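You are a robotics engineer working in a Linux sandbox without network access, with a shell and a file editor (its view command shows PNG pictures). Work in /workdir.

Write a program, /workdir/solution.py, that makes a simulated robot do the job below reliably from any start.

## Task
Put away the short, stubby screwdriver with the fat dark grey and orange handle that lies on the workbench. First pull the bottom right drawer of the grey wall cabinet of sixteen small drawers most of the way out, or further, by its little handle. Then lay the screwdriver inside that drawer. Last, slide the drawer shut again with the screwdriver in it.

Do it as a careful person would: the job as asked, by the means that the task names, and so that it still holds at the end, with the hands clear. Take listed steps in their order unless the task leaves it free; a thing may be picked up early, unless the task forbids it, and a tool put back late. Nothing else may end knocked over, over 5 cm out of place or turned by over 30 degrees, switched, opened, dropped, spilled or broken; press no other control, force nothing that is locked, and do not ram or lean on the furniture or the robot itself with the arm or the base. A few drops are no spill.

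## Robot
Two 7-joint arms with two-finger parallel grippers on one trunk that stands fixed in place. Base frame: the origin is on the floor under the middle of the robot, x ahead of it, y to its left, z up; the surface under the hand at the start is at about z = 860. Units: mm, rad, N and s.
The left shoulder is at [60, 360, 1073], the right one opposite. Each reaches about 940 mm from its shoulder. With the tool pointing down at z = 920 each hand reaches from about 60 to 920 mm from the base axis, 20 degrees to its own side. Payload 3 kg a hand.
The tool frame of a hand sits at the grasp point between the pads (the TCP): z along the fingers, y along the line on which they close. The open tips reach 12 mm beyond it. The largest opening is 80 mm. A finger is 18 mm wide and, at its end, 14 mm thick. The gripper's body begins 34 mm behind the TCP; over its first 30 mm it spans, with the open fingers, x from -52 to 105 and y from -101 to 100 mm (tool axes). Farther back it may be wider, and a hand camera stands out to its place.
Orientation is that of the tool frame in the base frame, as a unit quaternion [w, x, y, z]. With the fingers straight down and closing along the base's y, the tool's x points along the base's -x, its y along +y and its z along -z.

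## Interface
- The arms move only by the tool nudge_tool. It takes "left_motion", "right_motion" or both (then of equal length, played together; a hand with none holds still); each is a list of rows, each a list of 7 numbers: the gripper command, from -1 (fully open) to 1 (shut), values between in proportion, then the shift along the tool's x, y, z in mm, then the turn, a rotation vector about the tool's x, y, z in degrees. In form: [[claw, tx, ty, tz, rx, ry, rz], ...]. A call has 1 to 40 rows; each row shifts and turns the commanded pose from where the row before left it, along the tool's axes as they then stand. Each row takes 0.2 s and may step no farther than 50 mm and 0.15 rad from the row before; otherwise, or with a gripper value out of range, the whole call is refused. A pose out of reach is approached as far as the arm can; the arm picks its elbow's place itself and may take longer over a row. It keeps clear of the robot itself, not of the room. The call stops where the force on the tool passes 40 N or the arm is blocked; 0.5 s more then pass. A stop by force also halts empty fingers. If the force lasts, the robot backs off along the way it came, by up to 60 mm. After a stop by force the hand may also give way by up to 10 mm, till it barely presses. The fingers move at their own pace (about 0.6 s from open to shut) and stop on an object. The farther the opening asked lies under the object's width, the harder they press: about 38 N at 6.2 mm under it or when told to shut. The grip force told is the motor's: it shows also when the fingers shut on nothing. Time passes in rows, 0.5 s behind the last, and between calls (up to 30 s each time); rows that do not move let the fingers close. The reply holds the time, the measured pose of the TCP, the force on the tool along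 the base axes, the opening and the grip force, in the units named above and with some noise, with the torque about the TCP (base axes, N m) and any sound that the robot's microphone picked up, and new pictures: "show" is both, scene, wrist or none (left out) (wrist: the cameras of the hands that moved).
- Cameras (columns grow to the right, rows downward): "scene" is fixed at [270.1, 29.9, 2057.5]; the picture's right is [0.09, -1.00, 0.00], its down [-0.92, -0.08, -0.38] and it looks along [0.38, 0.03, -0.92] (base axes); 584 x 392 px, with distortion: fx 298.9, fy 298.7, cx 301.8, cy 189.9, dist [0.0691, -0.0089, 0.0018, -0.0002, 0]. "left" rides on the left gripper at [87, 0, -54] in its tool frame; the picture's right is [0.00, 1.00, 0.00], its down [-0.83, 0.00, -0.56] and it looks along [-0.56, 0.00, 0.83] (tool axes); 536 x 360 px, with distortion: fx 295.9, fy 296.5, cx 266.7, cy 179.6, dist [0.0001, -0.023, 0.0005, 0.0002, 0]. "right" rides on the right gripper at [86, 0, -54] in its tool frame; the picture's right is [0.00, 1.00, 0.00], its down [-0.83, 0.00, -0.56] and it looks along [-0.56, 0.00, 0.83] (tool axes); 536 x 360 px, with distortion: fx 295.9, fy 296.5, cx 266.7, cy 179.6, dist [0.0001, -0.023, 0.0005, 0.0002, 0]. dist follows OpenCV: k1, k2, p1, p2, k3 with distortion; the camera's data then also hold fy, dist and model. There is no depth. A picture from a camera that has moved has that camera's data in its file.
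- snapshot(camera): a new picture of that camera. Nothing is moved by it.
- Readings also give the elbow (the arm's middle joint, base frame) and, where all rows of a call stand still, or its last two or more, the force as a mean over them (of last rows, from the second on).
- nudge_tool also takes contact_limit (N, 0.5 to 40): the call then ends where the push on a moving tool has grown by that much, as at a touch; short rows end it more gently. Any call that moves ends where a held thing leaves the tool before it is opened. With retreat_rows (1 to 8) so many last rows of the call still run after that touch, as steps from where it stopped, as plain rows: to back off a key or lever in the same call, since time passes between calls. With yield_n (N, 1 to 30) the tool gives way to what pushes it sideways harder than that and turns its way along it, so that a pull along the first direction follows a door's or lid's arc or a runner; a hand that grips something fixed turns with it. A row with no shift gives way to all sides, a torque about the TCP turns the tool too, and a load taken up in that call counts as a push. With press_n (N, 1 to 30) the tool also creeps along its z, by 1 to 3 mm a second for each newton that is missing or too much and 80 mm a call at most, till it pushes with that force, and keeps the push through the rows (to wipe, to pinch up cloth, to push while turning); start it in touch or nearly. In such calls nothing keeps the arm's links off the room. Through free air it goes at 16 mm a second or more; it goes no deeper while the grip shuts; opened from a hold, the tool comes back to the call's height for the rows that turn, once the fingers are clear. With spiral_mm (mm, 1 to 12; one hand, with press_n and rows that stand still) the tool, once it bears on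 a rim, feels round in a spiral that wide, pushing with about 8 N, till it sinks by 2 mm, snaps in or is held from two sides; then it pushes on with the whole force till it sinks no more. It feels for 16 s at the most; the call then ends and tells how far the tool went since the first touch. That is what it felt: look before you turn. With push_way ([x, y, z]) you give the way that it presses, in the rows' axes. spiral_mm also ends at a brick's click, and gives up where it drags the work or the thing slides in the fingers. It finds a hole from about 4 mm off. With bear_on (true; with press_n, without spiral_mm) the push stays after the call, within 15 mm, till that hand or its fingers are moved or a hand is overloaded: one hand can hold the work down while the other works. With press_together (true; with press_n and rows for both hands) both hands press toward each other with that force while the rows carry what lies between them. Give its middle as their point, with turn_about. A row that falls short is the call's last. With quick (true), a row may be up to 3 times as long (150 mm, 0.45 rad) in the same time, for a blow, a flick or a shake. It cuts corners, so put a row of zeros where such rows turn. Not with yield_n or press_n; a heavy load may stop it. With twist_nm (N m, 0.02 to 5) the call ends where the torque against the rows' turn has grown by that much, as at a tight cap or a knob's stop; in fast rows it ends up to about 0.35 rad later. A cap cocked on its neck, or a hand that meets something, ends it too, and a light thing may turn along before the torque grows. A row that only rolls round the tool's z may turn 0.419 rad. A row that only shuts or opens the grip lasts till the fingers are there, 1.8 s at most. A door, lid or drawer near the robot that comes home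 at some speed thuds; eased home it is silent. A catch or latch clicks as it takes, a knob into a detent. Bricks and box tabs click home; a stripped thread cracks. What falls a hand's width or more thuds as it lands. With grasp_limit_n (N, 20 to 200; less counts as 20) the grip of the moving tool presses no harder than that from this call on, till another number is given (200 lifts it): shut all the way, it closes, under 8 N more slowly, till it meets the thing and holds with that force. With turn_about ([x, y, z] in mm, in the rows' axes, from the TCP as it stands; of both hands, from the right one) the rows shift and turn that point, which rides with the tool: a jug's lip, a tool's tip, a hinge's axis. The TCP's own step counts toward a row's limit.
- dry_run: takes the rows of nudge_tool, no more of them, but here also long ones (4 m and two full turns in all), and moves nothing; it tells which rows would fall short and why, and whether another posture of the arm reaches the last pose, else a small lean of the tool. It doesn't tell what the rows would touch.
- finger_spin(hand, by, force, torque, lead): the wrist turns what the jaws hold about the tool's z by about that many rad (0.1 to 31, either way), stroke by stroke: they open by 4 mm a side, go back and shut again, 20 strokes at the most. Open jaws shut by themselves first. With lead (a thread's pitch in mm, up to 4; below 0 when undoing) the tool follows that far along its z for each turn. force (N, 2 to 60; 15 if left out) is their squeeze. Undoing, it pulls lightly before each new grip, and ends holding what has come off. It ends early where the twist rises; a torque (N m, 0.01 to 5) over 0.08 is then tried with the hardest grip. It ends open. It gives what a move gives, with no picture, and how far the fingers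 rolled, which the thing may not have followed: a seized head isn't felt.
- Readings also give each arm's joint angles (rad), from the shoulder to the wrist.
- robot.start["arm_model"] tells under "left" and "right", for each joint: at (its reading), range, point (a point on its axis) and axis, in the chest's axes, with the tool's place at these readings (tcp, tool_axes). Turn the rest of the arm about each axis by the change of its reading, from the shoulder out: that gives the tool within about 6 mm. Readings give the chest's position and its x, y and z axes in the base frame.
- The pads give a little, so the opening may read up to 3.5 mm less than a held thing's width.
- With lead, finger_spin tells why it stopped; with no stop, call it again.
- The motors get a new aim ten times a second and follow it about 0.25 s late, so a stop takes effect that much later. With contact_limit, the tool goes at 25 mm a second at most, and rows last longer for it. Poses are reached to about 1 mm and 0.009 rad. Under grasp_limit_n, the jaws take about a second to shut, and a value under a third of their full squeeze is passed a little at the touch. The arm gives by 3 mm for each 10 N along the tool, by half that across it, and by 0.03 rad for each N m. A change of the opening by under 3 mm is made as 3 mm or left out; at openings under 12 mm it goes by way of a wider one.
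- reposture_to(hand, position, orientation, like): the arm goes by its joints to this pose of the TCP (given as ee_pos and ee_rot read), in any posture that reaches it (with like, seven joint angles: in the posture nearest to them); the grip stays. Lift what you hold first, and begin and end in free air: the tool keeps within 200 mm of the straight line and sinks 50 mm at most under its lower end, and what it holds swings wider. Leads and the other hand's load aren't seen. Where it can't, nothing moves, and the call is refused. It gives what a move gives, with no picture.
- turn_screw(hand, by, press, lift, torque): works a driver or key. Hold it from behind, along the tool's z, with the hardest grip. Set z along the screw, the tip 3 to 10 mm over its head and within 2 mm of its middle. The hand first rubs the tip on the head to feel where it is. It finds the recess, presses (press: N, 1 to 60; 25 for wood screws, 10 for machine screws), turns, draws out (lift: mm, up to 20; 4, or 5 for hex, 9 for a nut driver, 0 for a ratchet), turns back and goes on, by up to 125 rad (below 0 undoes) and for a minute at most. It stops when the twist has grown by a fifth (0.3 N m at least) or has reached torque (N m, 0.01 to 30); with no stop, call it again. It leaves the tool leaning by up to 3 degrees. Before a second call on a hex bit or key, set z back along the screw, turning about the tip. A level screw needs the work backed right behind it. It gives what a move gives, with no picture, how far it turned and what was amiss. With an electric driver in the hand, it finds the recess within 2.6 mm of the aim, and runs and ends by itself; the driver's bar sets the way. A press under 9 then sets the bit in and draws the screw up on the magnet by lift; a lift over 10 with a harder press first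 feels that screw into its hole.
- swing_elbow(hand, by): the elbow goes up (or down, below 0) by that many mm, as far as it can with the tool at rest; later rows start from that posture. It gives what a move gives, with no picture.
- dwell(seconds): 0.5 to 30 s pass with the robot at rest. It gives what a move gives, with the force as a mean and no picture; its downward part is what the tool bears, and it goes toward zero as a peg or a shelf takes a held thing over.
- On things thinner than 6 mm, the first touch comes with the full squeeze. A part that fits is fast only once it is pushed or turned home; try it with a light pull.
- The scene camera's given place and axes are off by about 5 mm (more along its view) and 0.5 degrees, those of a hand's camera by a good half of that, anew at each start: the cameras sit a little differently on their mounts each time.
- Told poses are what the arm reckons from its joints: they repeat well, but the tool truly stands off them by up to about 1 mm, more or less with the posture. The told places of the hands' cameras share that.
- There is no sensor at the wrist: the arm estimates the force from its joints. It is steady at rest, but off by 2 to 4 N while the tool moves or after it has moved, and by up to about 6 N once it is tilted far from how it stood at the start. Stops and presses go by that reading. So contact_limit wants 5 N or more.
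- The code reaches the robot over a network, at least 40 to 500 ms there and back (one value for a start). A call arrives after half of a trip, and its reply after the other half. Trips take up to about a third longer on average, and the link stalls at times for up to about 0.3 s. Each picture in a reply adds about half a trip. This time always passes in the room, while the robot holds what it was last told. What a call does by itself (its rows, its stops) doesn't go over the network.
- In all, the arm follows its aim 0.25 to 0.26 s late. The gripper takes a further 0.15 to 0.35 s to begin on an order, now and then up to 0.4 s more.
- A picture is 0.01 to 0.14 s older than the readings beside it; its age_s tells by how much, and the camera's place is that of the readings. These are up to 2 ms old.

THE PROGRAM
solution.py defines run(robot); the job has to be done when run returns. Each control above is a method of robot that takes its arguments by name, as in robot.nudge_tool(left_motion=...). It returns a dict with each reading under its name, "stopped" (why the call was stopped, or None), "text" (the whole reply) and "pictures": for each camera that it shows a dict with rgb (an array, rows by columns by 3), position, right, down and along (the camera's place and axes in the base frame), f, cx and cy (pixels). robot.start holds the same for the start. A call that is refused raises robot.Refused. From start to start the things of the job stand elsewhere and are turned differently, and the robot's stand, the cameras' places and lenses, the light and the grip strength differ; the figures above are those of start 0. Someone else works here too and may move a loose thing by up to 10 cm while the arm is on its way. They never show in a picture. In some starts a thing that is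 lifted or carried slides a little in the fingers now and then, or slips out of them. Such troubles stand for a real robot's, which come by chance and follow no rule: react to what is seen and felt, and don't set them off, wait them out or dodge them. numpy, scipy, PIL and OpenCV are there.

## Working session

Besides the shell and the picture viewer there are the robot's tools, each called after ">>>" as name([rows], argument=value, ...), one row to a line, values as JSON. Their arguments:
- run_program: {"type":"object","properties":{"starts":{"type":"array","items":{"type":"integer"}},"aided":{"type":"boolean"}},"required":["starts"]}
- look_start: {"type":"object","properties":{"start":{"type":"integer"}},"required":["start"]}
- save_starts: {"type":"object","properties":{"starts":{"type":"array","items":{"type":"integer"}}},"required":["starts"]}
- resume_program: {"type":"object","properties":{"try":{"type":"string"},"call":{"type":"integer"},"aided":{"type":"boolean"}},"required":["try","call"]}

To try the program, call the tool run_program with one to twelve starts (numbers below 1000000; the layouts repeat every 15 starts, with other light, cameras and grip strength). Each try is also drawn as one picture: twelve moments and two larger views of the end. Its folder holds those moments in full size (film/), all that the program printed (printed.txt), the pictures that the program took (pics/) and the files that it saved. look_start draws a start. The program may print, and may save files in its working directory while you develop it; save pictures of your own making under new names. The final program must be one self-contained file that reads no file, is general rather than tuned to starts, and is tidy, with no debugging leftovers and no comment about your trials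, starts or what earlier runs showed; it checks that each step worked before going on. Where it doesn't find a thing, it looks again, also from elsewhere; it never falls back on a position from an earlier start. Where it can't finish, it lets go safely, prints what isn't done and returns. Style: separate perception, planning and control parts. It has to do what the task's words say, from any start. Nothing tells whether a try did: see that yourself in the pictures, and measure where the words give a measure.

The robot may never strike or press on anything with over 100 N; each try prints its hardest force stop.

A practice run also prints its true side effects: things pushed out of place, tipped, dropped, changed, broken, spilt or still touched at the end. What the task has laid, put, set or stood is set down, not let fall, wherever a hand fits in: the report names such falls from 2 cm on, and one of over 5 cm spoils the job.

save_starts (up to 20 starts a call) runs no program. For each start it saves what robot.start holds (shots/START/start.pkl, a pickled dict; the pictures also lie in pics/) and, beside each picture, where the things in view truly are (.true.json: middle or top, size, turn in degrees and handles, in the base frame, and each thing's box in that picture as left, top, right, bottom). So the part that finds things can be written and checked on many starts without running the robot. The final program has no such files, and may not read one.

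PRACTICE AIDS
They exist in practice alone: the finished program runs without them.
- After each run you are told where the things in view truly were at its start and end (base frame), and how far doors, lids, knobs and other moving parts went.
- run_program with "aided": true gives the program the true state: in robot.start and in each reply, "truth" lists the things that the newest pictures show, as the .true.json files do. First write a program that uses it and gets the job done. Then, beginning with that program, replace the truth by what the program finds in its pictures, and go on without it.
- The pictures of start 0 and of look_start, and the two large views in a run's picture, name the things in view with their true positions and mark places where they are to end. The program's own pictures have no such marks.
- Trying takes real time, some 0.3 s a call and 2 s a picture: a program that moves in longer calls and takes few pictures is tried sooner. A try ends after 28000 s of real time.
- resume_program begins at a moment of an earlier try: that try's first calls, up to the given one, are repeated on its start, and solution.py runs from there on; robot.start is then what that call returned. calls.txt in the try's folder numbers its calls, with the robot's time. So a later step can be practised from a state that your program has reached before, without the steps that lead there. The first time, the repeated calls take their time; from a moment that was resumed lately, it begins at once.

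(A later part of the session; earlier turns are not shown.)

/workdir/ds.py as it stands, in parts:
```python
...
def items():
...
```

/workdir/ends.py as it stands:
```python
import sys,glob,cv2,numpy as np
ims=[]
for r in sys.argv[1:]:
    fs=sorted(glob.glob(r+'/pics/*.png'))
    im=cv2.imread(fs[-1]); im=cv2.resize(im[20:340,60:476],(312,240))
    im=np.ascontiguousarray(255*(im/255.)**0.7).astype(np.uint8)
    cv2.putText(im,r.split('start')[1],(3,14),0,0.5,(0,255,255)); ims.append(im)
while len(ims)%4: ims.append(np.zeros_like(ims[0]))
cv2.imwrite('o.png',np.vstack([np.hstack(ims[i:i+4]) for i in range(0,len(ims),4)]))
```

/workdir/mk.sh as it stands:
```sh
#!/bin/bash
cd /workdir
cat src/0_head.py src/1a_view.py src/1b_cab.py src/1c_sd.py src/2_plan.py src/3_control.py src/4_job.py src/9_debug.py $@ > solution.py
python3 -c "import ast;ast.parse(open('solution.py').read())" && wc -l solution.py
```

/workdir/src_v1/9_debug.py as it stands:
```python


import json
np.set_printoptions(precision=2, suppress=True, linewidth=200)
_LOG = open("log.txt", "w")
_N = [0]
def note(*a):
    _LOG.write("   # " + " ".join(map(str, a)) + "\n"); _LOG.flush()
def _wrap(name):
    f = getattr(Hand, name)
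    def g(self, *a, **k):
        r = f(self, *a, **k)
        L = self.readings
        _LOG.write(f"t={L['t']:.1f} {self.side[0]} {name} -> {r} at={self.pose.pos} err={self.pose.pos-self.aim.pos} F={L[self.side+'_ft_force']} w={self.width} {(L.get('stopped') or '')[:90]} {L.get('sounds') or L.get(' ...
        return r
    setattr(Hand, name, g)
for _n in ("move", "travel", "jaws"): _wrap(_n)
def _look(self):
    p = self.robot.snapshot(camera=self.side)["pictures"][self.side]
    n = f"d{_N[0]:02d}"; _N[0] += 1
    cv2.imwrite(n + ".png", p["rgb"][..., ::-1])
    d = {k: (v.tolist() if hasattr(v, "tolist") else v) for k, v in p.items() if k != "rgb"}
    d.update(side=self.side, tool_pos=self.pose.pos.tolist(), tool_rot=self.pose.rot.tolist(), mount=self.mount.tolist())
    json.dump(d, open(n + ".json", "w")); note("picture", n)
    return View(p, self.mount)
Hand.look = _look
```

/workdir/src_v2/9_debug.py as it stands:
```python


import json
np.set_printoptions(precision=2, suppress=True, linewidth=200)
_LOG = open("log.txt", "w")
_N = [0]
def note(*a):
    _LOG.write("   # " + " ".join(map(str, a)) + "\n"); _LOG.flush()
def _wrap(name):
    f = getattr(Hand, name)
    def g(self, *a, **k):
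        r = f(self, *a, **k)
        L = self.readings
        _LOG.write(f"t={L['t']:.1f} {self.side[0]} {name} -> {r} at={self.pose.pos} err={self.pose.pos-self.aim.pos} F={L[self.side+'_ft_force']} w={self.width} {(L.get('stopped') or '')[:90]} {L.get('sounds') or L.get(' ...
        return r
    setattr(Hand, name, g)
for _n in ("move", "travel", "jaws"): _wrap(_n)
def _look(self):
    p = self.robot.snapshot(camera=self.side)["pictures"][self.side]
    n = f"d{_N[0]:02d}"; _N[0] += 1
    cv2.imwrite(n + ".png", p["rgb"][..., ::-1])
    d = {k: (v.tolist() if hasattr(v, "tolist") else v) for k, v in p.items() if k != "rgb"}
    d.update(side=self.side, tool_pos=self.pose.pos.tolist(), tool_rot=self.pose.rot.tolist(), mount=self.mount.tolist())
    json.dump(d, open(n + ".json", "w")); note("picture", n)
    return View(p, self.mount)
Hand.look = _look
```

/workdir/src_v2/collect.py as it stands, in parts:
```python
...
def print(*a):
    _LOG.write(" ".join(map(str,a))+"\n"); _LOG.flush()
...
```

View /workdir/o.png

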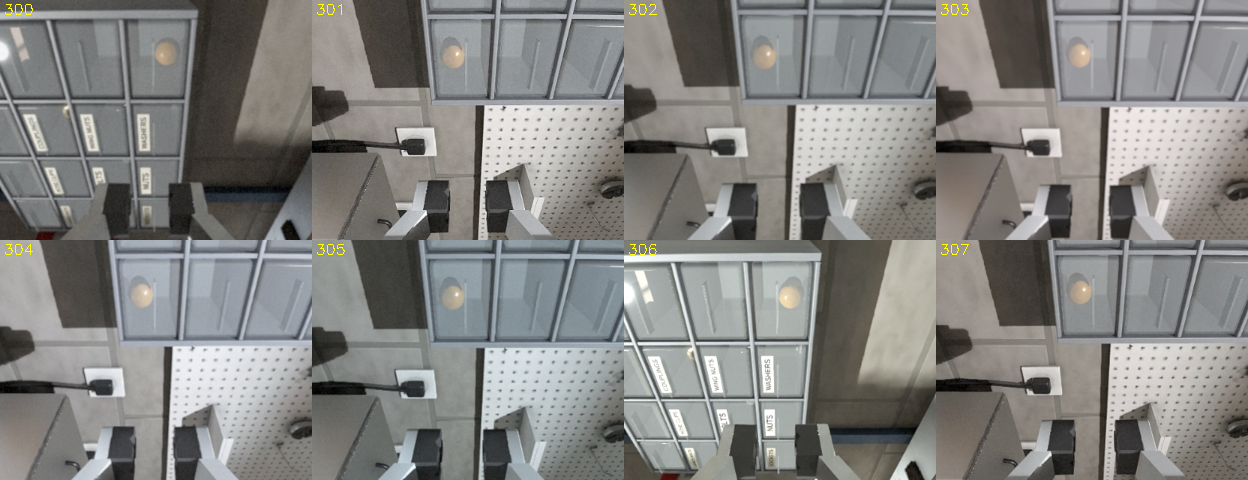

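>>> run_program(starts=[308,309,310,311,312,313,314])

```text
start 308: the program ran to its end; ended at 141 s after 70 calls; force stops 1, the hardest at 40 N; side effects: none; picture: runs/017_start308/film.png
truly, at the start (base frame, mm): bottom right small parts cabinet drawer middle [964.0, 44.0, 1199.0], slid to 0.0 (shut 0.0, open 125.0); stubby screwdriver middle [301.0, -13.0, 872.0], turned -161.0 degrees; bottom right small parts cabinet drawer inside top [966.0, 44.0, 1182.0], turned -90.0 degrees
truly, at the end (base frame, mm): bottom right small parts cabinet drawer middle [964.0, 44.0, 1199.0], slid to -0.0 (shut 0.0, open 125.0); stubby screwdriver middle [956.0, 41.0, 1193.0], turned -2.0 degrees; bottom right small parts cabinet drawer inside top [966.0, 44.0, 1182.0], turned -90.0 degrees; big screwdriver middle [255.0, 592.0, 896.0], turned -172.0 degrees
truly, parts that move: bottom right small parts cabinet drawer slides from 0 (shut) to 125 (open) mm: 0 at the start, 0 to 124.8 on the way, -0 at the end; right screw turns from -1080 (shut) to 0 (open) degrees: 0 at the start, 0 to 0 on the way, 0 at the end; second third small parts cabinet drawer slides from 0 (shut) to 125 (open) mm: 0 at the start, 0 to 0 on the way, 0 at the end; top third small parts cabinet drawer slides from 0 (shut) to 125 (open) mm: 0 at the start, 0 to 0 on the way, 0 at the end; second second small parts cabinet drawer slides from 0 (shut) to 125 (open) mm: 0 at the start, 0 to 0 on the way, 0 at the end; third third small parts cabinet drawer slides from 0 (shut) to 125 (open) mm: 0 at the start, 0 to 0 on the way, 0 at the end; top second small parts cabinet drawer slides from 0 (shut) to 125 (open) mm: 0 at the start, 0 to 0 on the way, 0 at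 the end; third second small parts cabinet drawer slides from 0 (shut) to 125 (open) mm: 0 at the start, 0 to 0 on the way, 0 at the end
Done: the screwdriver is in the shut drawer.

start 309: the program ran to its end; ended at 140 s after 72 calls; force stops 0; side effects: none; picture: runs/017_start309/film.png
truly, at the start (base frame, mm): bottom right small parts cabinet drawer middle [1014.0, 45.0, 1199.0], slid to 0.0 (shut 0.0, open 125.0); stubby screwdriver middle [320.0, -120.0, 872.0], turned -74.0 degrees; bottom right small parts cabinet drawer inside top [1016.0, 45.0, 1182.0], turned -90.0 degrees
truly, at the end (base frame, mm): bottom right small parts cabinet drawer middle [1014.0, 45.0, 1199.0], slid to -0.0 (shut 0.0, open 125.0); stubby screwdriver middle [1005.0, 36.0, 1193.0], turned -12.0 degrees; big screwdriver middle [305.0, 592.0, 896.0], turned -172.0 degrees
truly, parts that move: bottom right small parts cabinet drawer slides from 0 (shut) to 125 (open) mm: 0 at the start, 0 to 124.8 on the way, -0 at the end; right screw turns from -1080 (shut) to 0 (open) degrees: 0 at the start, 0 to 0 on the way, 0 at the end; second third small parts cabinet drawer slides from 0 (shut) to 125 (open) mm: 0 at the start, 0 to 0 on the way, 0 at the end; top third small parts cabinet drawer slides from 0 (shut) to 125 (open) mm: 0 at the start, 0 to 0 on the way, 0 at the end; second second small parts cabinet drawer slides from 0 (shut) to 125 (open) mm: 0 at the start, 0 to 0 on the way, 0 at the end; top second small parts cabinet drawer slides from 0 (shut) to 125 (open) mm: 0 at the start, 0 to 0 on the way, 0 at the end; third third small parts cabinet drawer slides from 0 (shut) to 125 (open) mm: 0 at the start, 0 to 0 on the way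, 0 at the end; third second small parts cabinet drawer slides from 0 (shut) to 125 (open) mm: 0 at the start, 0 to 0 on the way, 0 at the end
Done: the screwdriver is in the shut drawer.

start 310: the program ran to its end; ended at 139 s after 72 calls; force stops 0; side effects: none; picture: runs/017_start310/film.png
truly, at the start (base frame, mm): bottom right small parts cabinet drawer middle [964.0, 44.0, 1199.0], slid to 0.0 (shut 0.0, open 125.0); stubby screwdriver middle [373.0, -87.0, 872.0], turned 4.0 degrees; bottom right small parts cabinet drawer inside top [966.0, 44.0, 1182.0], turned -90.0 degrees
truly, at the end (base frame, mm): bottom right small parts cabinet drawer middle [964.0, 44.0, 1199.0], slid to -0.0 (shut 0.0, open 125.0); stubby screwdriver middle [960.0, 44.0, 1193.0], turned 0.0 degrees; bottom right small parts cabinet drawer inside top [966.0, 44.0, 1182.0], turned -90.0 degrees; big screwdriver middle [255.0, 592.0, 896.0], turned -172.0 degrees
truly, parts that move: bottom right small parts cabinet drawer slides from 0 (shut) to 125 (open) mm: 0 at the start, 0 to 124.8 on the way, -0 at the end; right screw turns from -1080 (shut) to 0 (open) degrees: 0 at the start, 0 to 0 on the way, 0 at the end; second third small parts cabinet drawer slides from 0 (shut) to 125 (open) mm: 0 at the start, 0 to 0 on the way, 0 at the end; top third small parts cabinet drawer slides from 0 (shut) to 125 (open) mm: 0 at the start, 0 to 0 on the way, 0 at the end; second second small parts cabinet drawer slides from 0 (shut) to 125 (open) mm: 0 at the start, 0 to 0 on the way, 0 at the end; top second small parts cabinet drawer slides from 0 (shut) to 125 (open) mm: 0 at the start, 0 to 0 on the way, 0 at the end; third third small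 parts cabinet drawer slides from 0 (shut) to 125 (open) mm: 0 at the start, 0 to 0 on the way, 0 at the end; third second small parts cabinet drawer slides from 0 (shut) to 125 (open) mm: 0 at the start, 0 to 0 on the way, 0 at the end
Done: the screwdriver is in the shut drawer.

start 311: the program ran to its end; ended at 137 s after 70 calls; force stops 0; side effects: none; picture: runs/017_start311/film.png
truly, at the start (base frame, mm): bottom right small parts cabinet drawer middle [964.0, 45.0, 1199.0], slid to 0.0 (shut 0.0, open 125.0); stubby screwdriver middle [370.0, 134.0, 872.0], turned 20.0 degrees; bottom right small parts cabinet drawer inside top [966.0, 45.0, 1182.0], turned -90.0 degrees
truly, at the end (base frame, mm): bottom right small parts cabinet drawer middle [964.0, 45.0, 1199.0], slid to -0.0 (shut 0.0, open 125.0); stubby screwdriver middle [956.0, 45.0, 1193.0], turned 1.0 degrees; big screwdriver middle [255.0, 592.0, 896.0], turned -172.0 degrees
truly, parts that move: bottom right small parts cabinet drawer slides from 0 (shut) to 125 (open) mm: 0 at the start, 0 to 124.8 on the way, -0 at the end; right screw turns from -1080 (shut) to 0 (open) degrees: 0 at the start, 0 to 0 on the way, 0 at the end; second third small parts cabinet drawer slides from 0 (shut) to 125 (open) mm: 0 at the start, 0 to 0 on the way, 0 at the end; top third small parts cabinet drawer slides from 0 (shut) to 125 (open) mm: 0 at the start, 0 to 0 on the way, 0 at the end; second second small parts cabinet drawer slides from 0 (shut) to 125 (open) mm: 0 at the start, 0 to 0 on the way, 0 at the end; third third small parts cabinet drawer slides from 0 (shut) to 125 (open) mm: 0 at the start, 0 to 0 on the way, 0 at the end; top second small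 parts cabinet drawer slides from 0 (shut) to 125 (open) mm: 0 at the start, 0 to 0 on the way, 0 at the end; third second small parts cabinet drawer slides from 0 (shut) to 125 (open) mm: 0 at the start, 0 to 0 on the way, 0 at the end
Done: the screwdriver is in the shut drawer.

start 312: the program ran to its end; ended at 149 s after 71 calls; force stops 0; side effects: none; picture: runs/017_start312/film.png
truly, at the start (base frame, mm): bottom right small parts cabinet drawer middle [964.0, -6.0, 1199.0], slid to 0.0 (shut 0.0, open 125.0); stubby screwdriver middle [337.0, 149.0, 872.0], turned 26.0 degrees; bottom right small parts cabinet drawer inside top [965.0, -6.0, 1182.0], turned -90.0 degrees
truly, at the end (base frame, mm): bottom right small parts cabinet drawer middle [964.0, -6.0, 1199.0], slid to -0.0 (shut 0.0, open 125.0); bottom right small parts cabinet drawer inside top [965.0, -6.0, 1182.0], turned -90.0 degrees; big screwdriver middle [255.0, 542.0, 896.0], turned -172.0 degrees; oak chisel middle [288.0, 616.0, 901.0], turned 21.0 degrees; maroon screwdriver middle [276.0, 562.0, 889.0], turned -172.0 degrees; long chisel middle [298.0, 542.0, 887.0], turned 180.0 degrees
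truly, parts that move: bottom right small parts cabinet drawer slides from 0 (shut) to 125 (open) mm: 0 at the start, 0 to 124.8 on the way, -0 at the end; right screw turns from -1080 (shut) to 0 (open) degrees: 0 at the start, 0 to 0 on the way, 0 at the end; left screw turns from -1080 (shut) to 0 (open) degrees: -1080 at the start, -1080 to -1080 on the way, -1080 at the end; second right small parts cabinet drawer slides from 0 (shut) to 125 (open) mm: 0 at the start, 0 to 0 on the way, 0 at the end; top right small parts cabinet drawer slides from 0 (shut) to 125 (open) mm: 0 at the start, 0 to 0 on the way, 0 at the end; third right small parts cabinet drawer slides from 0 (shut) to 125 (open) mm: 0 at the start, 0 to 0 on the way, 0 at the end; second third small parts cabinet drawer slides from 0 (shut) to 125 (open) mm: 0 at the start, 0 to 0 on the way, 0 at the end; top third small parts cabinet drawer slides from 0 (shut) to 125 (open) mm: 0 at the start, 0 to 0 on the way, 0 at the end
Done: the screwdriver is in the shut drawer.

start 313: the program ran to its end; ended at 152 s after 71 calls; force stops 0; side effects: none; picture: runs/017_start313/film.png
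truly, at the start (base frame, mm): bottom right small parts cabinet drawer middle [964.0, -56.0, 1199.0], slid to 0.0 (shut 0.0, open 125.0); stubby screwdriver middle [349.0, 60.0, 872.0], turned 43.0 degrees; bottom right small parts cabinet drawer inside top [965.0, -56.0, 1182.0], turned -90.0 degrees
truly, at the end (base frame, mm): bottom right small parts cabinet drawer middle [964.0, -56.0, 1199.0], slid to -0.0 (shut 0.0, open 125.0); stubby screwdriver middle [960.0, -56.0, 1193.0], turned 0.0 degrees; bottom right small parts cabinet drawer inside top [965.0, -56.0, 1182.0], turned -90.0 degrees; big screwdriver middle [255.0, 492.0, 896.0], turned -172.0 degrees; oak chisel middle [288.0, 566.0, 901.0], turned 21.0 degrees; orange pliers middle [312.0, 594.0, 899.0], turned -155.0 degrees; orange pliers handle middle [294.0, 594.0, 898.0], turned to 0.0 degrees (shut 0.0, open 28.0); maroon screwdriver middle [276.0, 512.0, 889.0], turned -172.0 degrees; rusty bolster middle [312.0, 626.0, 906.0], turned 178.0 degrees; ash tool handle middle [165.0, 583.0, 890.0], turned -81.0 degrees; split chisel handle middle [215.0, 521.0, 884.0], turned 6.0 degrees; long chisel middle [298.0, 492.0, 887.0], turned 180.0 degrees; striped screwdriver middle [157.0, 707.0, 930.0], turned 175.0 degrees
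truly, parts that move: bottom right small parts cabinet drawer slides from 0 (shut) to 125 (open) mm: 0 at the start, 0 to 124.8 on the way, -0 at the end; right screw turns from -1080 (shut) to 0 (open) degrees: 0 at the start, 0 to 0 on the way, 0 at the end; left screw turns from -1080 (shut) to 0 (open) degrees: -1080 at the start, -1080 to -1080 on the way, -1080 at the end; orange pliers handle turns from 0 (shut) to 28 (open) degrees: 0 at the start, 0 to 0 on the way, 0 at the end; second right small parts cabinet drawer slides from 0 (shut) to 125 (open) mm: 0 at the start, 0 to 0 on the way, 0 at the end; top right small parts cabinet drawer slides from 0 (shut) to 125 (open) mm: 0 at the start, 0 to 0 on the way, 0 at the end; third right small parts cabinet drawer slides from 0 (shut) to 125 (open) mm: 0 at the start, 0 to 0 on the way, 0 at the end; second third small parts cabinet drawer slides from 0 (shut) to 125 (open) mm: 0 at the start, 0 to 0 on the way, 0 at the end
Done: the screwdriver is in the shut drawer.

start 314: the program ran to its end; ended at 166 s after 73 calls; force stops 0; side effects: none; picture: runs/017_start314/film.png
truly, at the start (base frame, mm): bottom right small parts cabinet drawer middle [964.0, -55.0, 1199.0], slid to 0.0 (shut 0.0, open 125.0); stubby screwdriver middle [352.0, -31.0, 872.0], turned -89.0 degrees; bottom right small parts cabinet drawer inside top [966.0, -55.0, 1182.0], turned -90.0 degrees
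truly, at the end (base frame, mm): bottom right small parts cabinet drawer middle [964.0, -55.0, 1199.0], slid to -0.0 (shut 0.0, open 125.0)
truly, parts that move: bottom right small parts cabinet drawer slides from 0 (shut) to 125 (open) mm: 0 at the start, 0 to 124.8 on the way, -0 at the end; right screw turns from -1080 (shut) to 0 (open) degrees: 0 at the start, 0 to 0 on the way, 0 at the end; left screw turns from -1080 (shut) to 0 (open) degrees: -1080 at the start, -1080 to -1080 on the way, -1080 at the end; second right small parts cabinet drawer slides from 0 (shut) to 125 (open) mm: 0 at the start, 0 to 0 on the way, 0 at the end; top right small parts cabinet drawer slides from 0 (shut) to 125 (open) mm: 0 at the start, 0 to 0 on the way, 0 at the end; third right small parts cabinet drawer slides from 0 (shut) to 125 (open) mm: 0 at the start, 0 to 0 on the way, 0 at the end; second third small parts cabinet drawer slides from 0 (shut) to 125 (open) mm: 0 at the start, 0 to 0 on the way, 0 at the end; top third small parts cabinet drawer slides from 0 (shut) to 125 (open) mm: 0 at the start, 0 to 0 on the way, 0 at the end
Done: the screwdriver is in the shut drawer.
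```

```bash
cd /workdir; python3 ends.py runs/017_*; paste runs/017_start308/calls.txt runs/017_start311/calls.txt | cut -c1-160 | column -t | head -80
```

```text
bash: column: command not found
```

View /workdir/o.png

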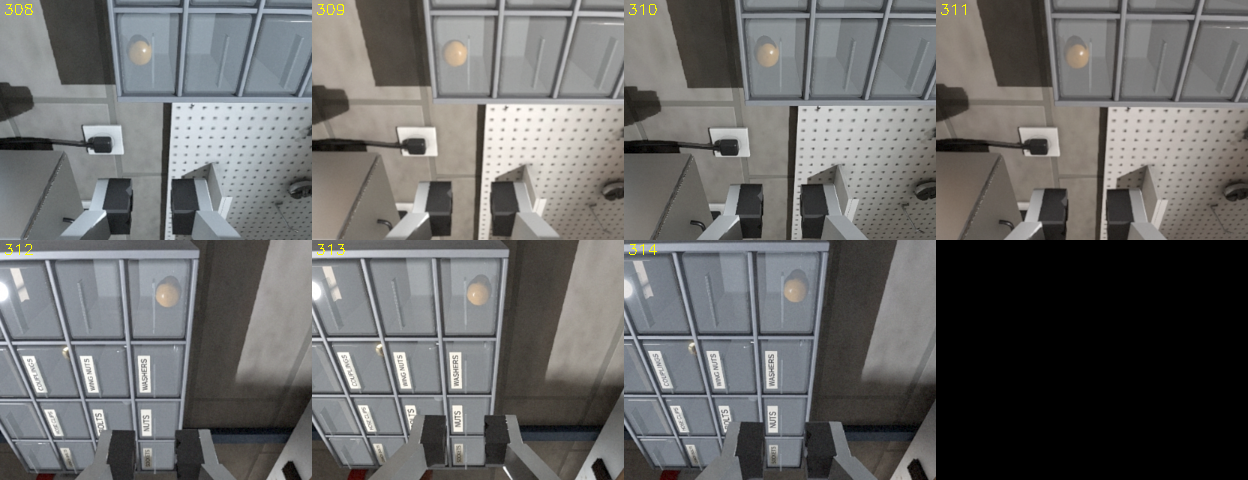

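```bash
cd /workdir; paste runs/017_start308/calls.txt runs/017_start311/calls.txt | cut -c1-160 | head -80; ./mk.sh
```

```text
1 2.9 s reposture_to	1 3.0 s reposture_to
2 3.0 s snapshot	2 3.1 s snapshot
3 10.1 s reposture_to	3 10.1 s reposture_to
4 10.2 s snapshot	4 10.1 s snapshot
5 16.6 s reposture_to	5 16.9 s reposture_to
6 19.0 s reposture_to	6 19.2 s reposture_to
7 19.1 s snapshot	7 19.2 s snapshot
8 21.3 s reposture_to	8 21.5 s reposture_to
9 21.4 s snapshot	9 21.5 s snapshot
10 23.2 s nudge_tool	10 23.4 s nudge_tool
11 26.1 s reposture_to	11 26.2 s reposture_to
12 27.4 s nudge_tool	12 27.5 s nudge_tool
13 27.5 s snapshot	13 27.6 s snapshot
14 29.6 s nudge_tool	14 29.7 s nudge_tool
15 29.7 s snapshot	15 29.8 s snapshot
16 32.0 s nudge_tool	16 31.9 s nudge_tool
17 33.7 s nudge_tool	17 33.5 s nudge_tool
18 36.5 s nudge_tool	18 36.6 s nudge_tool
19 38.0 s nudge_tool	19 37.9 s nudge_tool
20 38.7 s nudge_tool	20 38.7 s nudge_tool
21 39.9 s nudge_tool	21 39.9 s nudge_tool
22 45.1 s nudge_tool	22 45.0 s nudge_tool
23 49.5 s nudge_tool	23 49.6 s nudge_tool
24 51.0 s nudge_tool	24 51.0 s nudge_tool
25 52.0 s nudge_tool	25 52.0 s nudge_tool
26 53.8 s nudge_tool	26 53.7 s nudge_tool
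27 55.6 s nudge_tool	27 55.5 s nudge_tool
28 61.4 s reposture_to	28 61.1 s reposture_to
29 61.5 s snapshot	29 61.1 s snapshot
30 67.4 s reposture_to	30 64.8 s reposture_to
31 67.5 s snapshot	31 64.9 s snapshot
32 70.7 s nudge_tool	32 69.5 s nudge_tool
33 70.7 s snapshot	33 69.6 s snapshot
34 72.2 s nudge_tool	34 71.7 s nudge_tool
35 72.9 s nudge_tool	35 72.5 s nudge_tool
36 74.7 s nudge_tool	36 74.2 s nudge_tool
37 79.3 s nudge_tool	37 78.8 s nudge_tool
38 81.3 s nudge_tool	38 80.8 s nudge_tool
39 82.3 s nudge_tool	39 82.0 s nudge_tool
40 82.4 s snapshot	40 82.0 s snapshot
41 83.6 s nudge_tool	41 83.2 s nudge_tool
42 86.8 s nudge_tool	42 86.4 s nudge_tool
43 87.8 s nudge_tool	43 87.3 s nudge_tool
44 87.9 s snapshot	44 87.4 s snapshot
45 92.3 s reposture_to	45 89.6 s reposture_to
46 93.3 s nudge_tool	46 90.6 s nudge_tool
47 93.3 s snapshot	47 90.7 s snapshot
48 94.5 s nudge_tool	48 91.8 s nudge_tool
49 97.3 s nudge_tool	49 94.5 s nudge_tool
50 98.3 s nudge_tool	50 95.5 s nudge_tool
51 98.3 s snapshot	51 95.6 s snapshot
52 99.5 s nudge_tool	52 96.7 s nudge_tool
53 102.7 s nudge_tool	53 99.9 s nudge_tool
54 105.9 s nudge_tool	54 103.0 s nudge_tool
55 107.6 s nudge_tool	55 104.2 s nudge_tool
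56 111.2 s nudge_tool	56 107.8 s nudge_tool
57 114.0 s nudge_tool	57 110.5 s nudge_tool
58 117.2 s reposture_to	58 113.7 s reposture_to
59 118.3 s nudge_tool	59 114.8 s nudge_tool
60 118.4 s snapshot	60 114.9 s snapshot
61 120.5 s nudge_tool	61 116.9 s nudge_tool
62 127.1 s nudge_tool	62 123.5 s nudge_tool
63 130.6 s nudge_tool	63 127.0 s nudge_tool
64 131.9 s nudge_tool	64 128.4 s nudge_tool
65 132.7 s nudge_tool	65 129.2 s nudge_tool
66 134.5 s nudge_tool	66 130.9 s nudge_tool
67 136.5 s nudge_tool	67 133.0 s nudge_tool
68 136.5 s snapshot	68 133.1 s snapshot
69 140.3 s reposture_to	69 136.6 s reposture_to
70 141.1 s reposture_to	70 137.4 s reposture_to
1442 solution.py
```

>>> run_program(starts=[308], aided=true)

```text
start 308: the program ran to its end; ended at 140 s after 71 calls; force stops 0; side effects: none; picture: runs/018_start308/film.png
truly, at the start (base frame, mm): bottom right small parts cabinet drawer middle [964.0, 44.0, 1199.0], slid to 0.0 (shut 0.0, open 125.0); stubby screwdriver middle [301.0, -13.0, 872.0], turned -161.0 degrees; bottom right small parts cabinet drawer inside top [966.0, 44.0, 1182.0], turned -90.0 degrees
truly, at the end (base frame, mm): bottom right small parts cabinet drawer middle [964.0, 44.0, 1199.0], slid to -0.0 (shut 0.0, open 125.0); stubby screwdriver middle [955.0, 46.0, 1193.0], turned 1.0 degrees; big screwdriver middle [255.0, 592.0, 896.0], turned -172.0 degrees
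truly, parts that move: bottom right small parts cabinet drawer slides from 0 (shut) to 125 (open) mm: 0 at the start, 0 to 124.8 on the way, -0 at the end; right screw turns from -1080 (shut) to 0 (open) degrees: 0 at the start, 0 to 0 on the way, 0 at the end; second third small parts cabinet drawer slides from 0 (shut) to 125 (open) mm: 0 at the start, 0 to 0 on the way, 0 at the end; top third small parts cabinet drawer slides from 0 (shut) to 125 (open) mm: 0 at the start, 0 to 0 on the way, 0 at the end; second second small parts cabinet drawer slides from 0 (shut) to 125 (open) mm: 0 at the start, 0 to 0 on the way, 0 at the end; third third small parts cabinet drawer slides from 0 (shut) to 125 (open) mm: 0 at the start, 0 to 0 on the way, 0 at the end; top second small parts cabinet drawer slides from 0 (shut) to 125 (open) mm: 0 at the start, 0 to 0 on the way, 0 at the end; third second small parts cabinet drawer slides from 0 (shut) to 125 (open) mm: 0 at the start, 0 to 0 on the way, 0 at the end
Done: the screwdriver is in the shut drawer.
```

```bash
cd /workdir; grep -A8 "t=9[0-9]\.\|t=10[0-9]\." runs/018_start308/log.txt | tail -22 | cut -c1-220; cat > solution.py <<'E'
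def run(robot):
    s = robot.start
    print({k: v for k, v in s.items() if k in ("t", "stopped", "left_ee_pos", "left_ee_rot", "left_ft_force", "left_wrist_torque", "left_grip_width", "left_grip_force")})
    print(str(s.get("text"))[:900])
    robot.snapshot(camera="left")
E
```

```text
t=90.3 l travel -> True at=[ 639.3   44.6 1292.2] err=[0.53 0.25 0.01] F=[-1.0, -1.2, -0.5] w=21.6  
   # picture d11
   # hold 0 Screwdriver(bulb=array([30.79,  2.59,  8.97]), axis=array([-0.99, -0.04, -0.11]), score=0.82181715965271)
t=92.5 l move -> True at=[ 641.6   44.1 1293.8] err=[-0.01 -0.24 -0.23] F=[-1.5, 0.0, 0.0] w=21.6  
t=95.3 l move -> True at=[ 812.    43.8 1293.8] err=[ 0.39 -0.11 -0.23] F=[-1.3, -1.0, 0.9] w=21.6  
   # picture d12
   # hold 0 Screwdriver(bulb=array([31.94,  2.02,  8.07]), axis=array([-0.99, -0.03, -0.09]), score=0.8291303515434265)
t=97.5 l move -> True at=[ 812.7   43.8 1293.9] err=[-0.42 -0.11 -0.06] F=[-1.4, -0.6, 1.7] w=21.6  
t=100.7 l move -> True at=[ 815.8   44.  1233.6] err=[0.07 0.1  0.76] F=[-0.4, -0.6, 2.6] w=21.6  
t=105.1 l move -> False at=[ 815.5   43.5 1222.2] err=[0. 0. 0.] F=[0.0, -0.9, 2.8] w=21.6 stopped in row 17 (left hand): the force on the tool changed by as much as was asked; the  
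t=106.3 l jaws -> 29.6 at=[ 815.5   43.7 1222. ] err=[ 0.   0.2 -0.2] F=[-0.5, -0.7, 2.8] w=29.6  
t=109.9 l move -> True at=[ 813.1   44.2 1293.7] err=[-0.02  0.29 -0.26] F=[-0.5, -0.5, -0.5] w=29.6  
t=112.7 l move -> True at=[ 643.1   44.  1294.4] err=[-0.02 -0.33  0.44] F=[2.0, -0.4, 0.0] w=29.6  
t=115.9 l travel -> True at=[ 642.    44.2 1214.5] err=[-0.6  -0.14  0.1 ] F=[-1.5, 1.5, -1.2] w=29.6  
t=117.1 l jaws -> 17.6 at=[ 642.2   44.3 1214.8] err=[-0.4  -0.04  0.4 ] F=[-1.3, 1.4, -1.3] w=17.6  
   # picture d13
   # orange 0.30826733
t=119.3 l move -> True at=[ 722.    44.6 1214.2] err=[ 0.4   0.46 -0.2 ] F=[-3.7, 0.2, -1.1] w=17.6  
t=125.9 l move -> True at=[ 868.4   44.  1214.7] err=[-1.3   0.23  0.3 ] F=[-2.6, 0.0, -0.5] w=17.6  
t=129.5 l move -> False at=[ 877.7   43.6 1214.1] err=[0. 0. 0.] F=[-2.4, 0.1, -1.1] w=17.5 stopped in row 15 (left hand): the force on the tool changed by as much as was asked; the  
```

>>> resume_program(try="runs/017_start308", call=55)

```text
start 308: the program ran to its end; ended at 108 s after 1 calls; force stops 1, the hardest at 40 N; side effects: none; picture: runs/019_start308/film.png
truly, at the start (base frame, mm): bottom right small parts cabinet drawer middle [964.0, 44.0, 1199.0], slid to 0.0 (shut 0.0, open 125.0); stubby screwdriver middle [301.0, -13.0, 872.0], turned -161.0 degrees; bottom right small parts cabinet drawer inside top [966.0, 44.0, 1182.0], turned -90.0 degrees
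truly, at the end (base frame, mm): bottom right small parts cabinet drawer middle [839.0, 44.0, 1199.0], slid to 124.6 (shut 0.0, open 125.0); stubby screwdriver middle [832.0, 41.0, 1193.0], turned -2.0 degrees; third right small parts cabinet drawer middle [964.0, 44.0, 1272.0], slid to 0.0 (shut 0.0, open 125.0); bottom third small parts cabinet drawer middle [964.0, 141.0, 1199.0], slid to 0.0 (shut 0.0, open 125.0); third third small parts cabinet drawer middle [964.0, 141.0, 1272.0], slid to 0.0 (shut 0.0, open 125.0); second right small parts cabinet drawer middle [964.0, 44.0, 1345.0], slid to 0.0 (shut 0.0, open 125.0); second third small parts cabinet drawer middle [964.0, 141.0, 1345.0], slid to 0.0 (shut 0.0, open 125.0); bottom second small parts cabinet drawer middle [964.0, 238.0, 1199.0], slid to 0.0 (shut 0.0, open 125.0); top right small parts cabinet drawer middle [964.0, 44.0, 1418.0], slid to 0.0 (shut 0.0, open 125.0); third second small parts cabinet drawer middle [964.0, 238.0, 1272.0], slid to 0.0 (shut 0.0, open 125.0); top third small parts cabinet drawer middle [964.0, 141.0, 1418.0], slid to 0.0 (shut 0.0, open 125.0); second second small parts cabinet drawer middle [964.0, 238.0, 1345.0], slid to 0.0 (shut 0.0, open 125.0); top second small parts cabinet drawer middle [964.0, 238.0, 1418.0], slid to 0.0 (shut 0.0, open 125.0); bottom left small parts cabinet drawer middle [964.0, 335.0, 1199.0], slid to 0.0 (shut 0.0, open 125.0); third left small parts cabinet drawer middle [964.0, 335.0, 1272.0], slid to 0.0 (shut 0.0, open 125.0); ultrasonic bath plug middle [1038.0, -200.0, 1100.0], turned -90.0 degrees
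truly, parts that move: bottom right small parts cabinet drawer slides from 0 (shut) to 125 (open) mm: 0 at the start, 0 to 124.8 on the way, 124.6 at the end; nail slides from 0 (shut) to 29 (open) mm: 0 at the start, 0 to 0 on the way, 0 at the end; right screw turns from -1080 (shut) to 0 (open) degrees: 0 at the start, 0 to 0 on the way, 0 at the end; second third small parts cabinet drawer slides from 0 (shut) to 125 (open) mm: 0 at the start, 0 to 0 on the way, 0 at the end; top third small parts cabinet drawer slides from 0 (shut) to 125 (open) mm: 0 at the start, 0 to 0 on the way, 0 at the end; second second small parts cabinet drawer slides from 0 (shut) to 125 (open) mm: 0 at the start, 0 to 0 on the way, 0 at the end; third third small parts cabinet drawer slides from 0 (shut) to 125 (open) mm: 0 at the start, 0 to 0 on the way, 0 at the end; top second small parts cabinet drawer slides from 0 (shut) to 125 (open) mm: 0 at the start, 0 to 0 on the way, 0 at the end
{'stopped': None, 't': 107.6, 'left_ee_pos': [819.4, 43.8, 1219.7], 'left_ee_rot': [0.276, 0.001, 0.961, -0.001], 'left_ft_force': [0.0, 0.0, 2.2], 'left_wrist_torque': [0.02, 0.21, -0.01], 'left_grip_width': 29.6, 'left_grip_force': 0.0}
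t: 107.6
left_ee_pos: [819.4, 43.8, 1219.7]
left_ee_rot: [0.276, 0.001, 0.961, -0.001]
left_ft_force: [0.0, 0.0, 2.2]
left_mean force: [-0.13, 0.13, 2.39]
left_wrist_torque: [0.02, 0.21, -0.01]
left_grip_width: 29.6
left_grip_force: 0.0
left_joint angles: [0.475, 0.674, -0.068, 0.89, -0.206, 1.072, 0.482]
left_elbow: [295.1, 244.9, 1267.9]
right_ee_pos: [230.0, -519.7, 1330.0]
right_ee_rot: [0.001, 0.0, 1.0, 0.0]
right_ft_force: [-0.3, -0.1, -0.7]
right_mean force: [-0.36, 0.05, -0.74]
right_wrist_torque: [-0.14, 0.19, 0.02]
right_grip_width: 80.0
right_grip_force: 0.0
right_joint angles: [-0.084, -0.962, -0.276, 2.121, -0.243, 1.953, -0.337]
right_elbow: [-154.9, -365.0, 1319.0]
left joints allow a turn about the tool's z of: [4.189, -1.745]
chest position: [-0.1, -0.0, 1072.9]
chest axes: [[1.0, 0.0, 0.0], [0.0, 1.0, 0.0], [0.0, 0.0, 1.0]]
stops so far: 1, the hardest at 40 N
```

>>> resume_program(try="runs/017_start308", call=54)

```text
start 308: the program ran to its end; ended at 106 s after 1 calls; force stops 1, the hardest at 40 N; side effects: screwdriver stubby is still touched; picture: runs/020_start308/film.png
truly, at the start (base frame, mm): bottom right small parts cabinet drawer middle [964.0, 44.0, 1199.0], slid to 0.0 (shut 0.0, open 125.0); stubby screwdriver middle [301.0, -13.0, 872.0], turned -161.0 degrees; bottom right small parts cabinet drawer inside top [966.0, 44.0, 1182.0], turned -90.0 degrees
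truly, at the end (base frame, mm): bottom right small parts cabinet drawer middle [839.0, 44.0, 1199.0], slid to 124.8 (shut 0.0, open 125.0); stubby screwdriver middle [819.0, 43.0, 1217.0], turned 4.0 degrees; third right small parts cabinet drawer middle [964.0, 44.0, 1272.0], slid to 0.0 (shut 0.0, open 125.0); bottom third small parts cabinet drawer middle [964.0, 141.0, 1199.0], slid to 0.0 (shut 0.0, open 125.0); third third small parts cabinet drawer middle [964.0, 141.0, 1272.0], slid to 0.0 (shut 0.0, open 125.0); second right small parts cabinet drawer middle [964.0, 44.0, 1345.0], slid to 0.0 (shut 0.0, open 125.0); second third small parts cabinet drawer middle [964.0, 141.0, 1345.0], slid to 0.0 (shut 0.0, open 125.0); bottom second small parts cabinet drawer middle [964.0, 238.0, 1199.0], slid to 0.0 (shut 0.0, open 125.0); top right small parts cabinet drawer middle [964.0, 44.0, 1418.0], slid to 0.0 (shut 0.0, open 125.0); third second small parts cabinet drawer middle [964.0, 238.0, 1272.0], slid to 0.0 (shut 0.0, open 125.0); top third small parts cabinet drawer middle [964.0, 141.0, 1418.0], slid to 0.0 (shut 0.0, open 125.0); second second small parts cabinet drawer middle [964.0, 238.0, 1345.0], slid to 0.0 (shut 0.0, open 125.0); top second small parts cabinet drawer middle [964.0, 238.0, 1418.0], slid to 0.0 (shut 0.0, open 125.0); bottom left small parts cabinet drawer middle [964.0, 335.0, 1199.0], slid to 0.0 (shut 0.0, open 125.0); third left small parts cabinet drawer middle [964.0, 335.0, 1272.0], slid to 0.0 (shut 0.0, open 125.0); ultrasonic bath plug middle [1038.0, -200.0, 1100.0], turned -90.0 degrees
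truly, parts that move: bottom right small parts cabinet drawer slides from 0 (shut) to 125 (open) mm: 0 at the start, 0 to 124.8 on the way, 124.8 at the end; nail slides from 0 (shut) to 29 (open) mm: 0 at the start, 0 to 0 on the way, 0 at the end; right screw turns from -1080 (shut) to 0 (open) degrees: 0 at the start, 0 to 0 on the way, 0 at the end; second third small parts cabinet drawer slides from 0 (shut) to 125 (open) mm: 0 at the start, 0 to 0 on the way, 0 at the end; top third small parts cabinet drawer slides from 0 (shut) to 125 (open) mm: 0 at the start, 0 to 0 on the way, 0 at the end; second second small parts cabinet drawer slides from 0 (shut) to 125 (open) mm: 0 at the start, 0 to 0 on the way, 0 at the end; third third small parts cabinet drawer slides from 0 (shut) to 125 (open) mm: 0 at the start, 0 to 0 on the way, 0 at the end; top second small parts cabinet drawer slides from 0 (shut) to 125 (open) mm: 0 at the start, 0 to 0 on the way, 0 at the end
{'stopped': None, 't': 105.9, 'left_ee_pos': [819.4, 43.8, 1220.3], 'left_ee_rot': [0.276, 0.001, 0.961, -0.001], 'left_ft_force': [-0.7, 0.2, 2.3], 'left_wrist_torque': [0.06, -0.07, -0.02], 'left_grip_width': 21.6, 'left_grip_force': 31.2}
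t: 105.9
left_ee_pos: [819.4, 43.8, 1220.3]
left_ee_rot: [0.276, 0.001, 0.961, -0.001]
left_ft_force: [-0.7, 0.2, 2.3]
left_wrist_torque: [0.06, -0.07, -0.02]
left_grip_width: 21.6
left_grip_force: 31.2
left_joint angles: [0.475, 0.675, -0.068, 0.887, -0.206, 1.073, 0.482]
left_elbow: [295.1, 245.2, 1268.0]
right_ee_pos: [230.1, -519.9, 1329.8]
right_ee_rot: [0.001, 0.0, 1.0, 0.0]
right_ft_force: [-0.2, 0.1, -0.7]
right_wrist_torque: [-0.16, 0.21, 0.03]
right_grip_width: 80.0
right_grip_force: 0.0
right_joint angles: [-0.084, -0.962, -0.276, 2.121, -0.243, 1.953, -0.337]
right_elbow: [-154.8, -364.9, 1318.9]
left joints allow a turn about the tool's z of: [4.189, -1.745]
chest position: [-0.1, -0.0, 1072.9]
chest axes: [[1.0, 0.0, 0.0], [0.0, 1.0, 0.0], [0.0, 0.0, 1.0]]
stops so far: 1, the hardest at 40 N
```

```bash
cd /workdir; cat > solution.py <<'E'
def run(robot):
    s = robot.start
    print({k: v for k, v in s.items() if k in ("t", "stopped", "left_ee_pos", "left_ft_force", "left_grip_width")}, str(s.get("text")).split("\n")[-1])
E
grep -B1 -A12 "t=3[0-3]\." runs/018_start308/log.txt | cut -c1-200 | head -24; grep -l "40 N\|passed" runs/*/log.txt | head; grep -h "move -> False" runs/*/log.txt | grep -v "changed by as much" | cut -c1-230 | head
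```

```text
t=29.1 l move -> True at=[ 846.7   43.8 1213.8] err=[-0.15 -0.02 -0.15] F=[-3.7, 0.4, 1.1] w=18.4  
t=30.8 l move -> True at=[ 870.1   43.8 1214.1] err=[0.25 0.03 0.15] F=[-2.5, -0.2, -0.7] w=18.4  
t=34.0 l move -> False at=[ 877.7   43.4 1213.9] err=[0. 0. 0.] F=[-2.6, 0.0, 0.3] w=18.4 stopped in row 13 (left hand): the force on the tool changed by as much as was asked; the  
t=35.2 l move -> False at=[ 877.7   43.4 1214. ] err=[0. 0. 0.] F=[-3.0, 0.5, 0.6] w=18.4 stopped in row 3 (left hand): the force on the tool changed by as much as was asked; the c 
   # shut 0.1464765627006024
t=36.0 l move -> True at=[ 874.8   44.2 1213.7] err=[ 0.1   0.44 -0.25] F=[-1.4, 0.6, -0.2] w=18.4  
t=37.2 l jaws -> 2.9 at=[ 874.9   44.3 1214.4] err=[0.2  0.54 0.45] F=[-0.9, 1.4, 1.0] w=2.9  
t=38.0 l move -> True at=[ 874.9   44.3 1214.4] err=[0.2  0.54 0.  ] F=[-0.6, 1.2, 0.7] w=2.9  
t=43.2 l move -> True at=[ 761.7   44.2 1214.2] err=[-0.2   0.16 -0.2 ] F=[-0.4, -3.2, -0.4] w=2.9  
t=47.6 l move -> False at=[ 749.8   44.  1214.4] err=[0. 0. 0.] F=[-0.8, -2.4, -0.2] w=2.9 stopped in row 19 (left hand): the force on the tool changed by as much as was asked; the  
t=49.0 l move -> False at=[ 749.8   44.  1214.4] err=[0. 0. 0.] F=[-0.7, -1.6, -0.3] w=2.9 stopped in row 4 (left hand): the force on the tool changed by as much as was asked; the c 
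   # pulled 125.09885797736847
t=50.0 l jaws -> 17.9 at=[ 750.    45.2 1214.5] err=[0.2 1.2 0.1] F=[-1.4, -0.2, 0.0] w=17.9  
t=51.6 l move -> True at=[ 724.8   44.9 1214. ] err=[-0.2   0.77 -0.4 ] F=[-0.2, 0.7, 0.1] w=17.9  
```

>>> resume_program(try="runs/017_start308", call=21)

```text
start 308: the program ran to its end; ended at 40 s after 0 calls; force stops 1, the hardest at 40 N; side effects: parts drawer4 is still touched; picture: runs/021_start308/film.png
truly, at the start (base frame, mm): bottom right small parts cabinet drawer middle [964.0, 44.0, 1199.0], slid to 0.0 (shut 0.0, open 125.0); stubby screwdriver middle [301.0, -13.0, 872.0], turned -161.0 degrees; bottom right small parts cabinet drawer inside top [966.0, 44.0, 1182.0], turned -90.0 degrees
truly, at the end (base frame, mm): bottom right small parts cabinet drawer middle [964.0, 44.0, 1199.0], slid to 0.0 (shut 0.0, open 125.0); stubby screwdriver middle [301.0, -13.0, 872.0], turned -161.0 degrees; bottom right small parts cabinet drawer inside top [966.0, 44.0, 1182.0], turned -90.0 degrees; third right small parts cabinet drawer middle [964.0, 44.0, 1272.0], slid to 0.0 (shut 0.0, open 125.0); bottom third small parts cabinet drawer middle [964.0, 141.0, 1199.0], slid to 0.0 (shut 0.0, open 125.0); washer middle [966.0, 141.0, 1183.0], turned 0.0 degrees; third third small parts cabinet drawer middle [964.0, 141.0, 1272.0], slid to 0.0 (shut 0.0, open 125.0); second right small parts cabinet drawer middle [964.0, 44.0, 1345.0], slid to 0.0 (shut 0.0, open 125.0); second third small parts cabinet drawer middle [964.0, 141.0, 1345.0], slid to 0.0 (shut 0.0, open 125.0); bottom second small parts cabinet drawer middle [964.0, 238.0, 1199.0], slid to 0.0 (shut 0.0, open 125.0); third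 second small parts cabinet drawer middle [964.0, 238.0, 1272.0], slid to 0.0 (shut 0.0, open 125.0); top right small parts cabinet drawer middle [964.0, 44.0, 1418.0], slid to 0.0 (shut 0.0, open 125.0); top third small parts cabinet drawer middle [964.0, 141.0, 1418.0], slid to 0.0 (shut 0.0, open 125.0); second second small parts cabinet drawer middle [964.0, 238.0, 1345.0], slid to 0.0 (shut 0.0, open 125.0); top second small parts cabinet drawer middle [964.0, 238.0, 1418.0], slid to 0.0 (shut 0.0, open 125.0); bottom left small parts cabinet drawer middle [964.0, 335.0, 1199.0], slid to 0.0 (shut 0.0, open 125.0)
truly, parts that move: bottom right small parts cabinet drawer slides from 0 (shut) to 125 (open) mm: 0 at the start, 0 to 0 on the way, 0 at the end; nail slides from 0 (shut) to 29 (open) mm: 0 at the start, 0 to 0 on the way, 0 at the end; right screw turns from -1080 (shut) to 0 (open) degrees: 0 at the start, 0 to 0 on the way, 0 at the end; second third small parts cabinet drawer slides from 0 (shut) to 125 (open) mm: 0 at the start, 0 to 0 on the way, 0 at the end; top third small parts cabinet drawer slides from 0 (shut) to 125 (open) mm: 0 at the start, 0 to 0 on the way, 0 at the end; second second small parts cabinet drawer slides from 0 (shut) to 125 (open) mm: 0 at the start, 0 to 0 on the way, 0 at the end; third third small parts cabinet drawer slides from 0 (shut) to 125 (open) mm: 0 at the start, 0 to 0 on the way, 0 at the end; top second small parts cabinet drawer slides from 0 (shut) to 125 (open) mm: 0 at the start, 0 to 0 on the way, 0 at the end
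{'stopped': None, 't': 39.9, 'left_ee_pos': [874.7, 43.4, 1214.1], 'left_ft_force': [-1.9, -0.9, 0.0], 'left_grip_width': 2.9} stops so far: 1, the hardest at 40 N
```

>>> resume_program(try="runs/017_start308", call=18)

```text
start 308: the program ran to its end; ended at 37 s after 0 calls; force stops 1, the hardest at 40 N; side effects: parts drawer4 is still touched; picture: runs/022_start308/film.png
truly, at the start (base frame, mm): bottom right small parts cabinet drawer middle [964.0, 44.0, 1199.0], slid to 0.0 (shut 0.0, open 125.0); stubby screwdriver middle [301.0, -13.0, 872.0], turned -161.0 degrees; bottom right small parts cabinet drawer inside top [966.0, 44.0, 1182.0], turned -90.0 degrees
truly, at the end (base frame, mm): bottom right small parts cabinet drawer middle [964.0, 44.0, 1199.0], slid to -0.0 (shut 0.0, open 125.0); stubby screwdriver middle [301.0, -13.0, 872.0], turned -161.0 degrees; bottom right small parts cabinet drawer inside top [966.0, 44.0, 1182.0], turned -90.0 degrees; third right small parts cabinet drawer middle [964.0, 44.0, 1272.0], slid to 0.0 (shut 0.0, open 125.0); bottom third small parts cabinet drawer middle [964.0, 141.0, 1199.0], slid to 0.0 (shut 0.0, open 125.0); washer middle [966.0, 141.0, 1183.0], turned 0.0 degrees; third third small parts cabinet drawer middle [964.0, 141.0, 1272.0], slid to 0.0 (shut 0.0, open 125.0); second right small parts cabinet drawer middle [964.0, 44.0, 1345.0], slid to 0.0 (shut 0.0, open 125.0); second third small parts cabinet drawer middle [964.0, 141.0, 1345.0], slid to 0.0 (shut 0.0, open 125.0); bottom second small parts cabinet drawer middle [964.0, 238.0, 1199.0], slid to 0.0 (shut 0.0, open 125.0); third second small parts cabinet drawer middle [964.0, 238.0, 1272.0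], slid to 0.0 (shut 0.0, open 125.0); top right small parts cabinet drawer middle [964.0, 44.0, 1418.0], slid to 0.0 (shut 0.0, open 125.0); top third small parts cabinet drawer middle [964.0, 141.0, 1418.0], slid to 0.0 (shut 0.0, open 125.0); second second small parts cabinet drawer middle [964.0, 238.0, 1345.0], slid to 0.0 (shut 0.0, open 125.0); top second small parts cabinet drawer middle [964.0, 238.0, 1418.0], slid to 0.0 (shut 0.0, open 125.0); bottom left small parts cabinet drawer middle [964.0, 335.0, 1199.0], slid to 0.0 (shut 0.0, open 125.0)
truly, parts that move: bottom right small parts cabinet drawer slides from 0 (shut) to 125 (open) mm: 0 at the start, 0 to 0 on the way, -0 at the end; nail slides from 0 (shut) to 29 (open) mm: 0 at the start, 0 to 0 on the way, 0 at the end; right screw turns from -1080 (shut) to 0 (open) degrees: 0 at the start, 0 to 0 on the way, 0 at the end; second third small parts cabinet drawer slides from 0 (shut) to 125 (open) mm: 0 at the start, 0 to 0 on the way, 0 at the end; top third small parts cabinet drawer slides from 0 (shut) to 125 (open) mm: 0 at the start, 0 to 0 on the way, 0 at the end; second second small parts cabinet drawer slides from 0 (shut) to 125 (open) mm: 0 at the start, 0 to 0 on the way, 0 at the end; third third small parts cabinet drawer slides from 0 (shut) to 125 (open) mm: 0 at the start, 0 to 0 on the way, 0 at the end; top second small parts cabinet drawer slides from 0 (shut) to 125 (open) mm: 0 at the start, 0 to 0 on the way, 0 at the end
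{'stopped': 'stopped in row 12 (left hand): the force on the tool passed its limit at 40 N (the readings are from after the stop); the commanded pose is now the measured one', 't': 36.5, 'left_ee_pos': [877.8, 43.9, 1213.2], 'left_ft_force': [-2.0, 1.1, -0.6], 'left_grip_width': 18.3} stopped in row 12 (left hand): the force on the tool passed its limit at 40 N (the readings are from after the stop); the commanded pose is now the measured one
```

```bash
cd /workdir; cp final_a.py solution.py; grep -h "# front" runs/0{08,09,10,11,12,13,14,15}*/log.txt | awk '{print $3}' | sort -g | awk '{a[NR]=$1} END{print NR, a[1], a[2], a[int(NR/2)], a[NR-1], a[NR]}'; grep -h "# shut" runs/0{08,09,10,11,12,13,14,15}*/log.txt | awk '{print $3}' | sort -g | awk '{a[NR]=$1} END{print NR, a[1], a[2], a[int(NR/2)], a[NR-1], a[NR]}';  grep -h "# pulled" runs/0{08,09,10,11,12,13,14,15}*/log.txt | awk '{print $3}' | sort -g | awk '{a[NR]=$1} END{print NR, a[1], a[2], a[int(NR/2)], a[NR-1], a[NR]}'; grep -h "# orange" runs/0{08,09,10,11,12,13,14,15}*/log.txt | awk '{print $3}' | sort -g | awk '{printf "%.2f ", $1}'; echo; grep -c "passed its limit" runs/*/log.txt | grep -v ":0"
```

```text
44 -1.3696753045662042 -0.7843627021655433 0.5085994654847994 1.7404918697468261 1.9458810905827342
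38 -0.2996823017197059 -0.20023247481662132 0.00028056949165744527 0.4001926674742844 0.6019926766202577
44 124.09999723761524 124.10004028896202 124.69984756383737 124.90003903849093 125.00003643408691
0.01 0.01 0.02 0.03 0.03 0.03 0.29 0.30 0.30 0.30 0.30 0.30 0.30 0.31 0.31 0.31 0.31 0.31 0.31 0.31 0.31 0.31 0.31 0.31 0.31 0.31 0.31 0.32 0.32 0.32 0.32 0.32 0.32 0.32 0.32 0.32 0.32 0.32 0.32 0.32 0.32 0.33 0.33 0.33 0.33 0.33 0.33 0.33 0.33 0.33 0.33 0.33 0.34 0.34 0.34 0.34 0.34 0.34 0.34 0.34 0.34 0.34 0.34 0.34 0.34 0.34 0.34 0.34 0.35 0.35 0.35 0.35 0.35 0.35 0.35 0.35 0.35 0.36 0.36 0.36 0.36 0.38 
```

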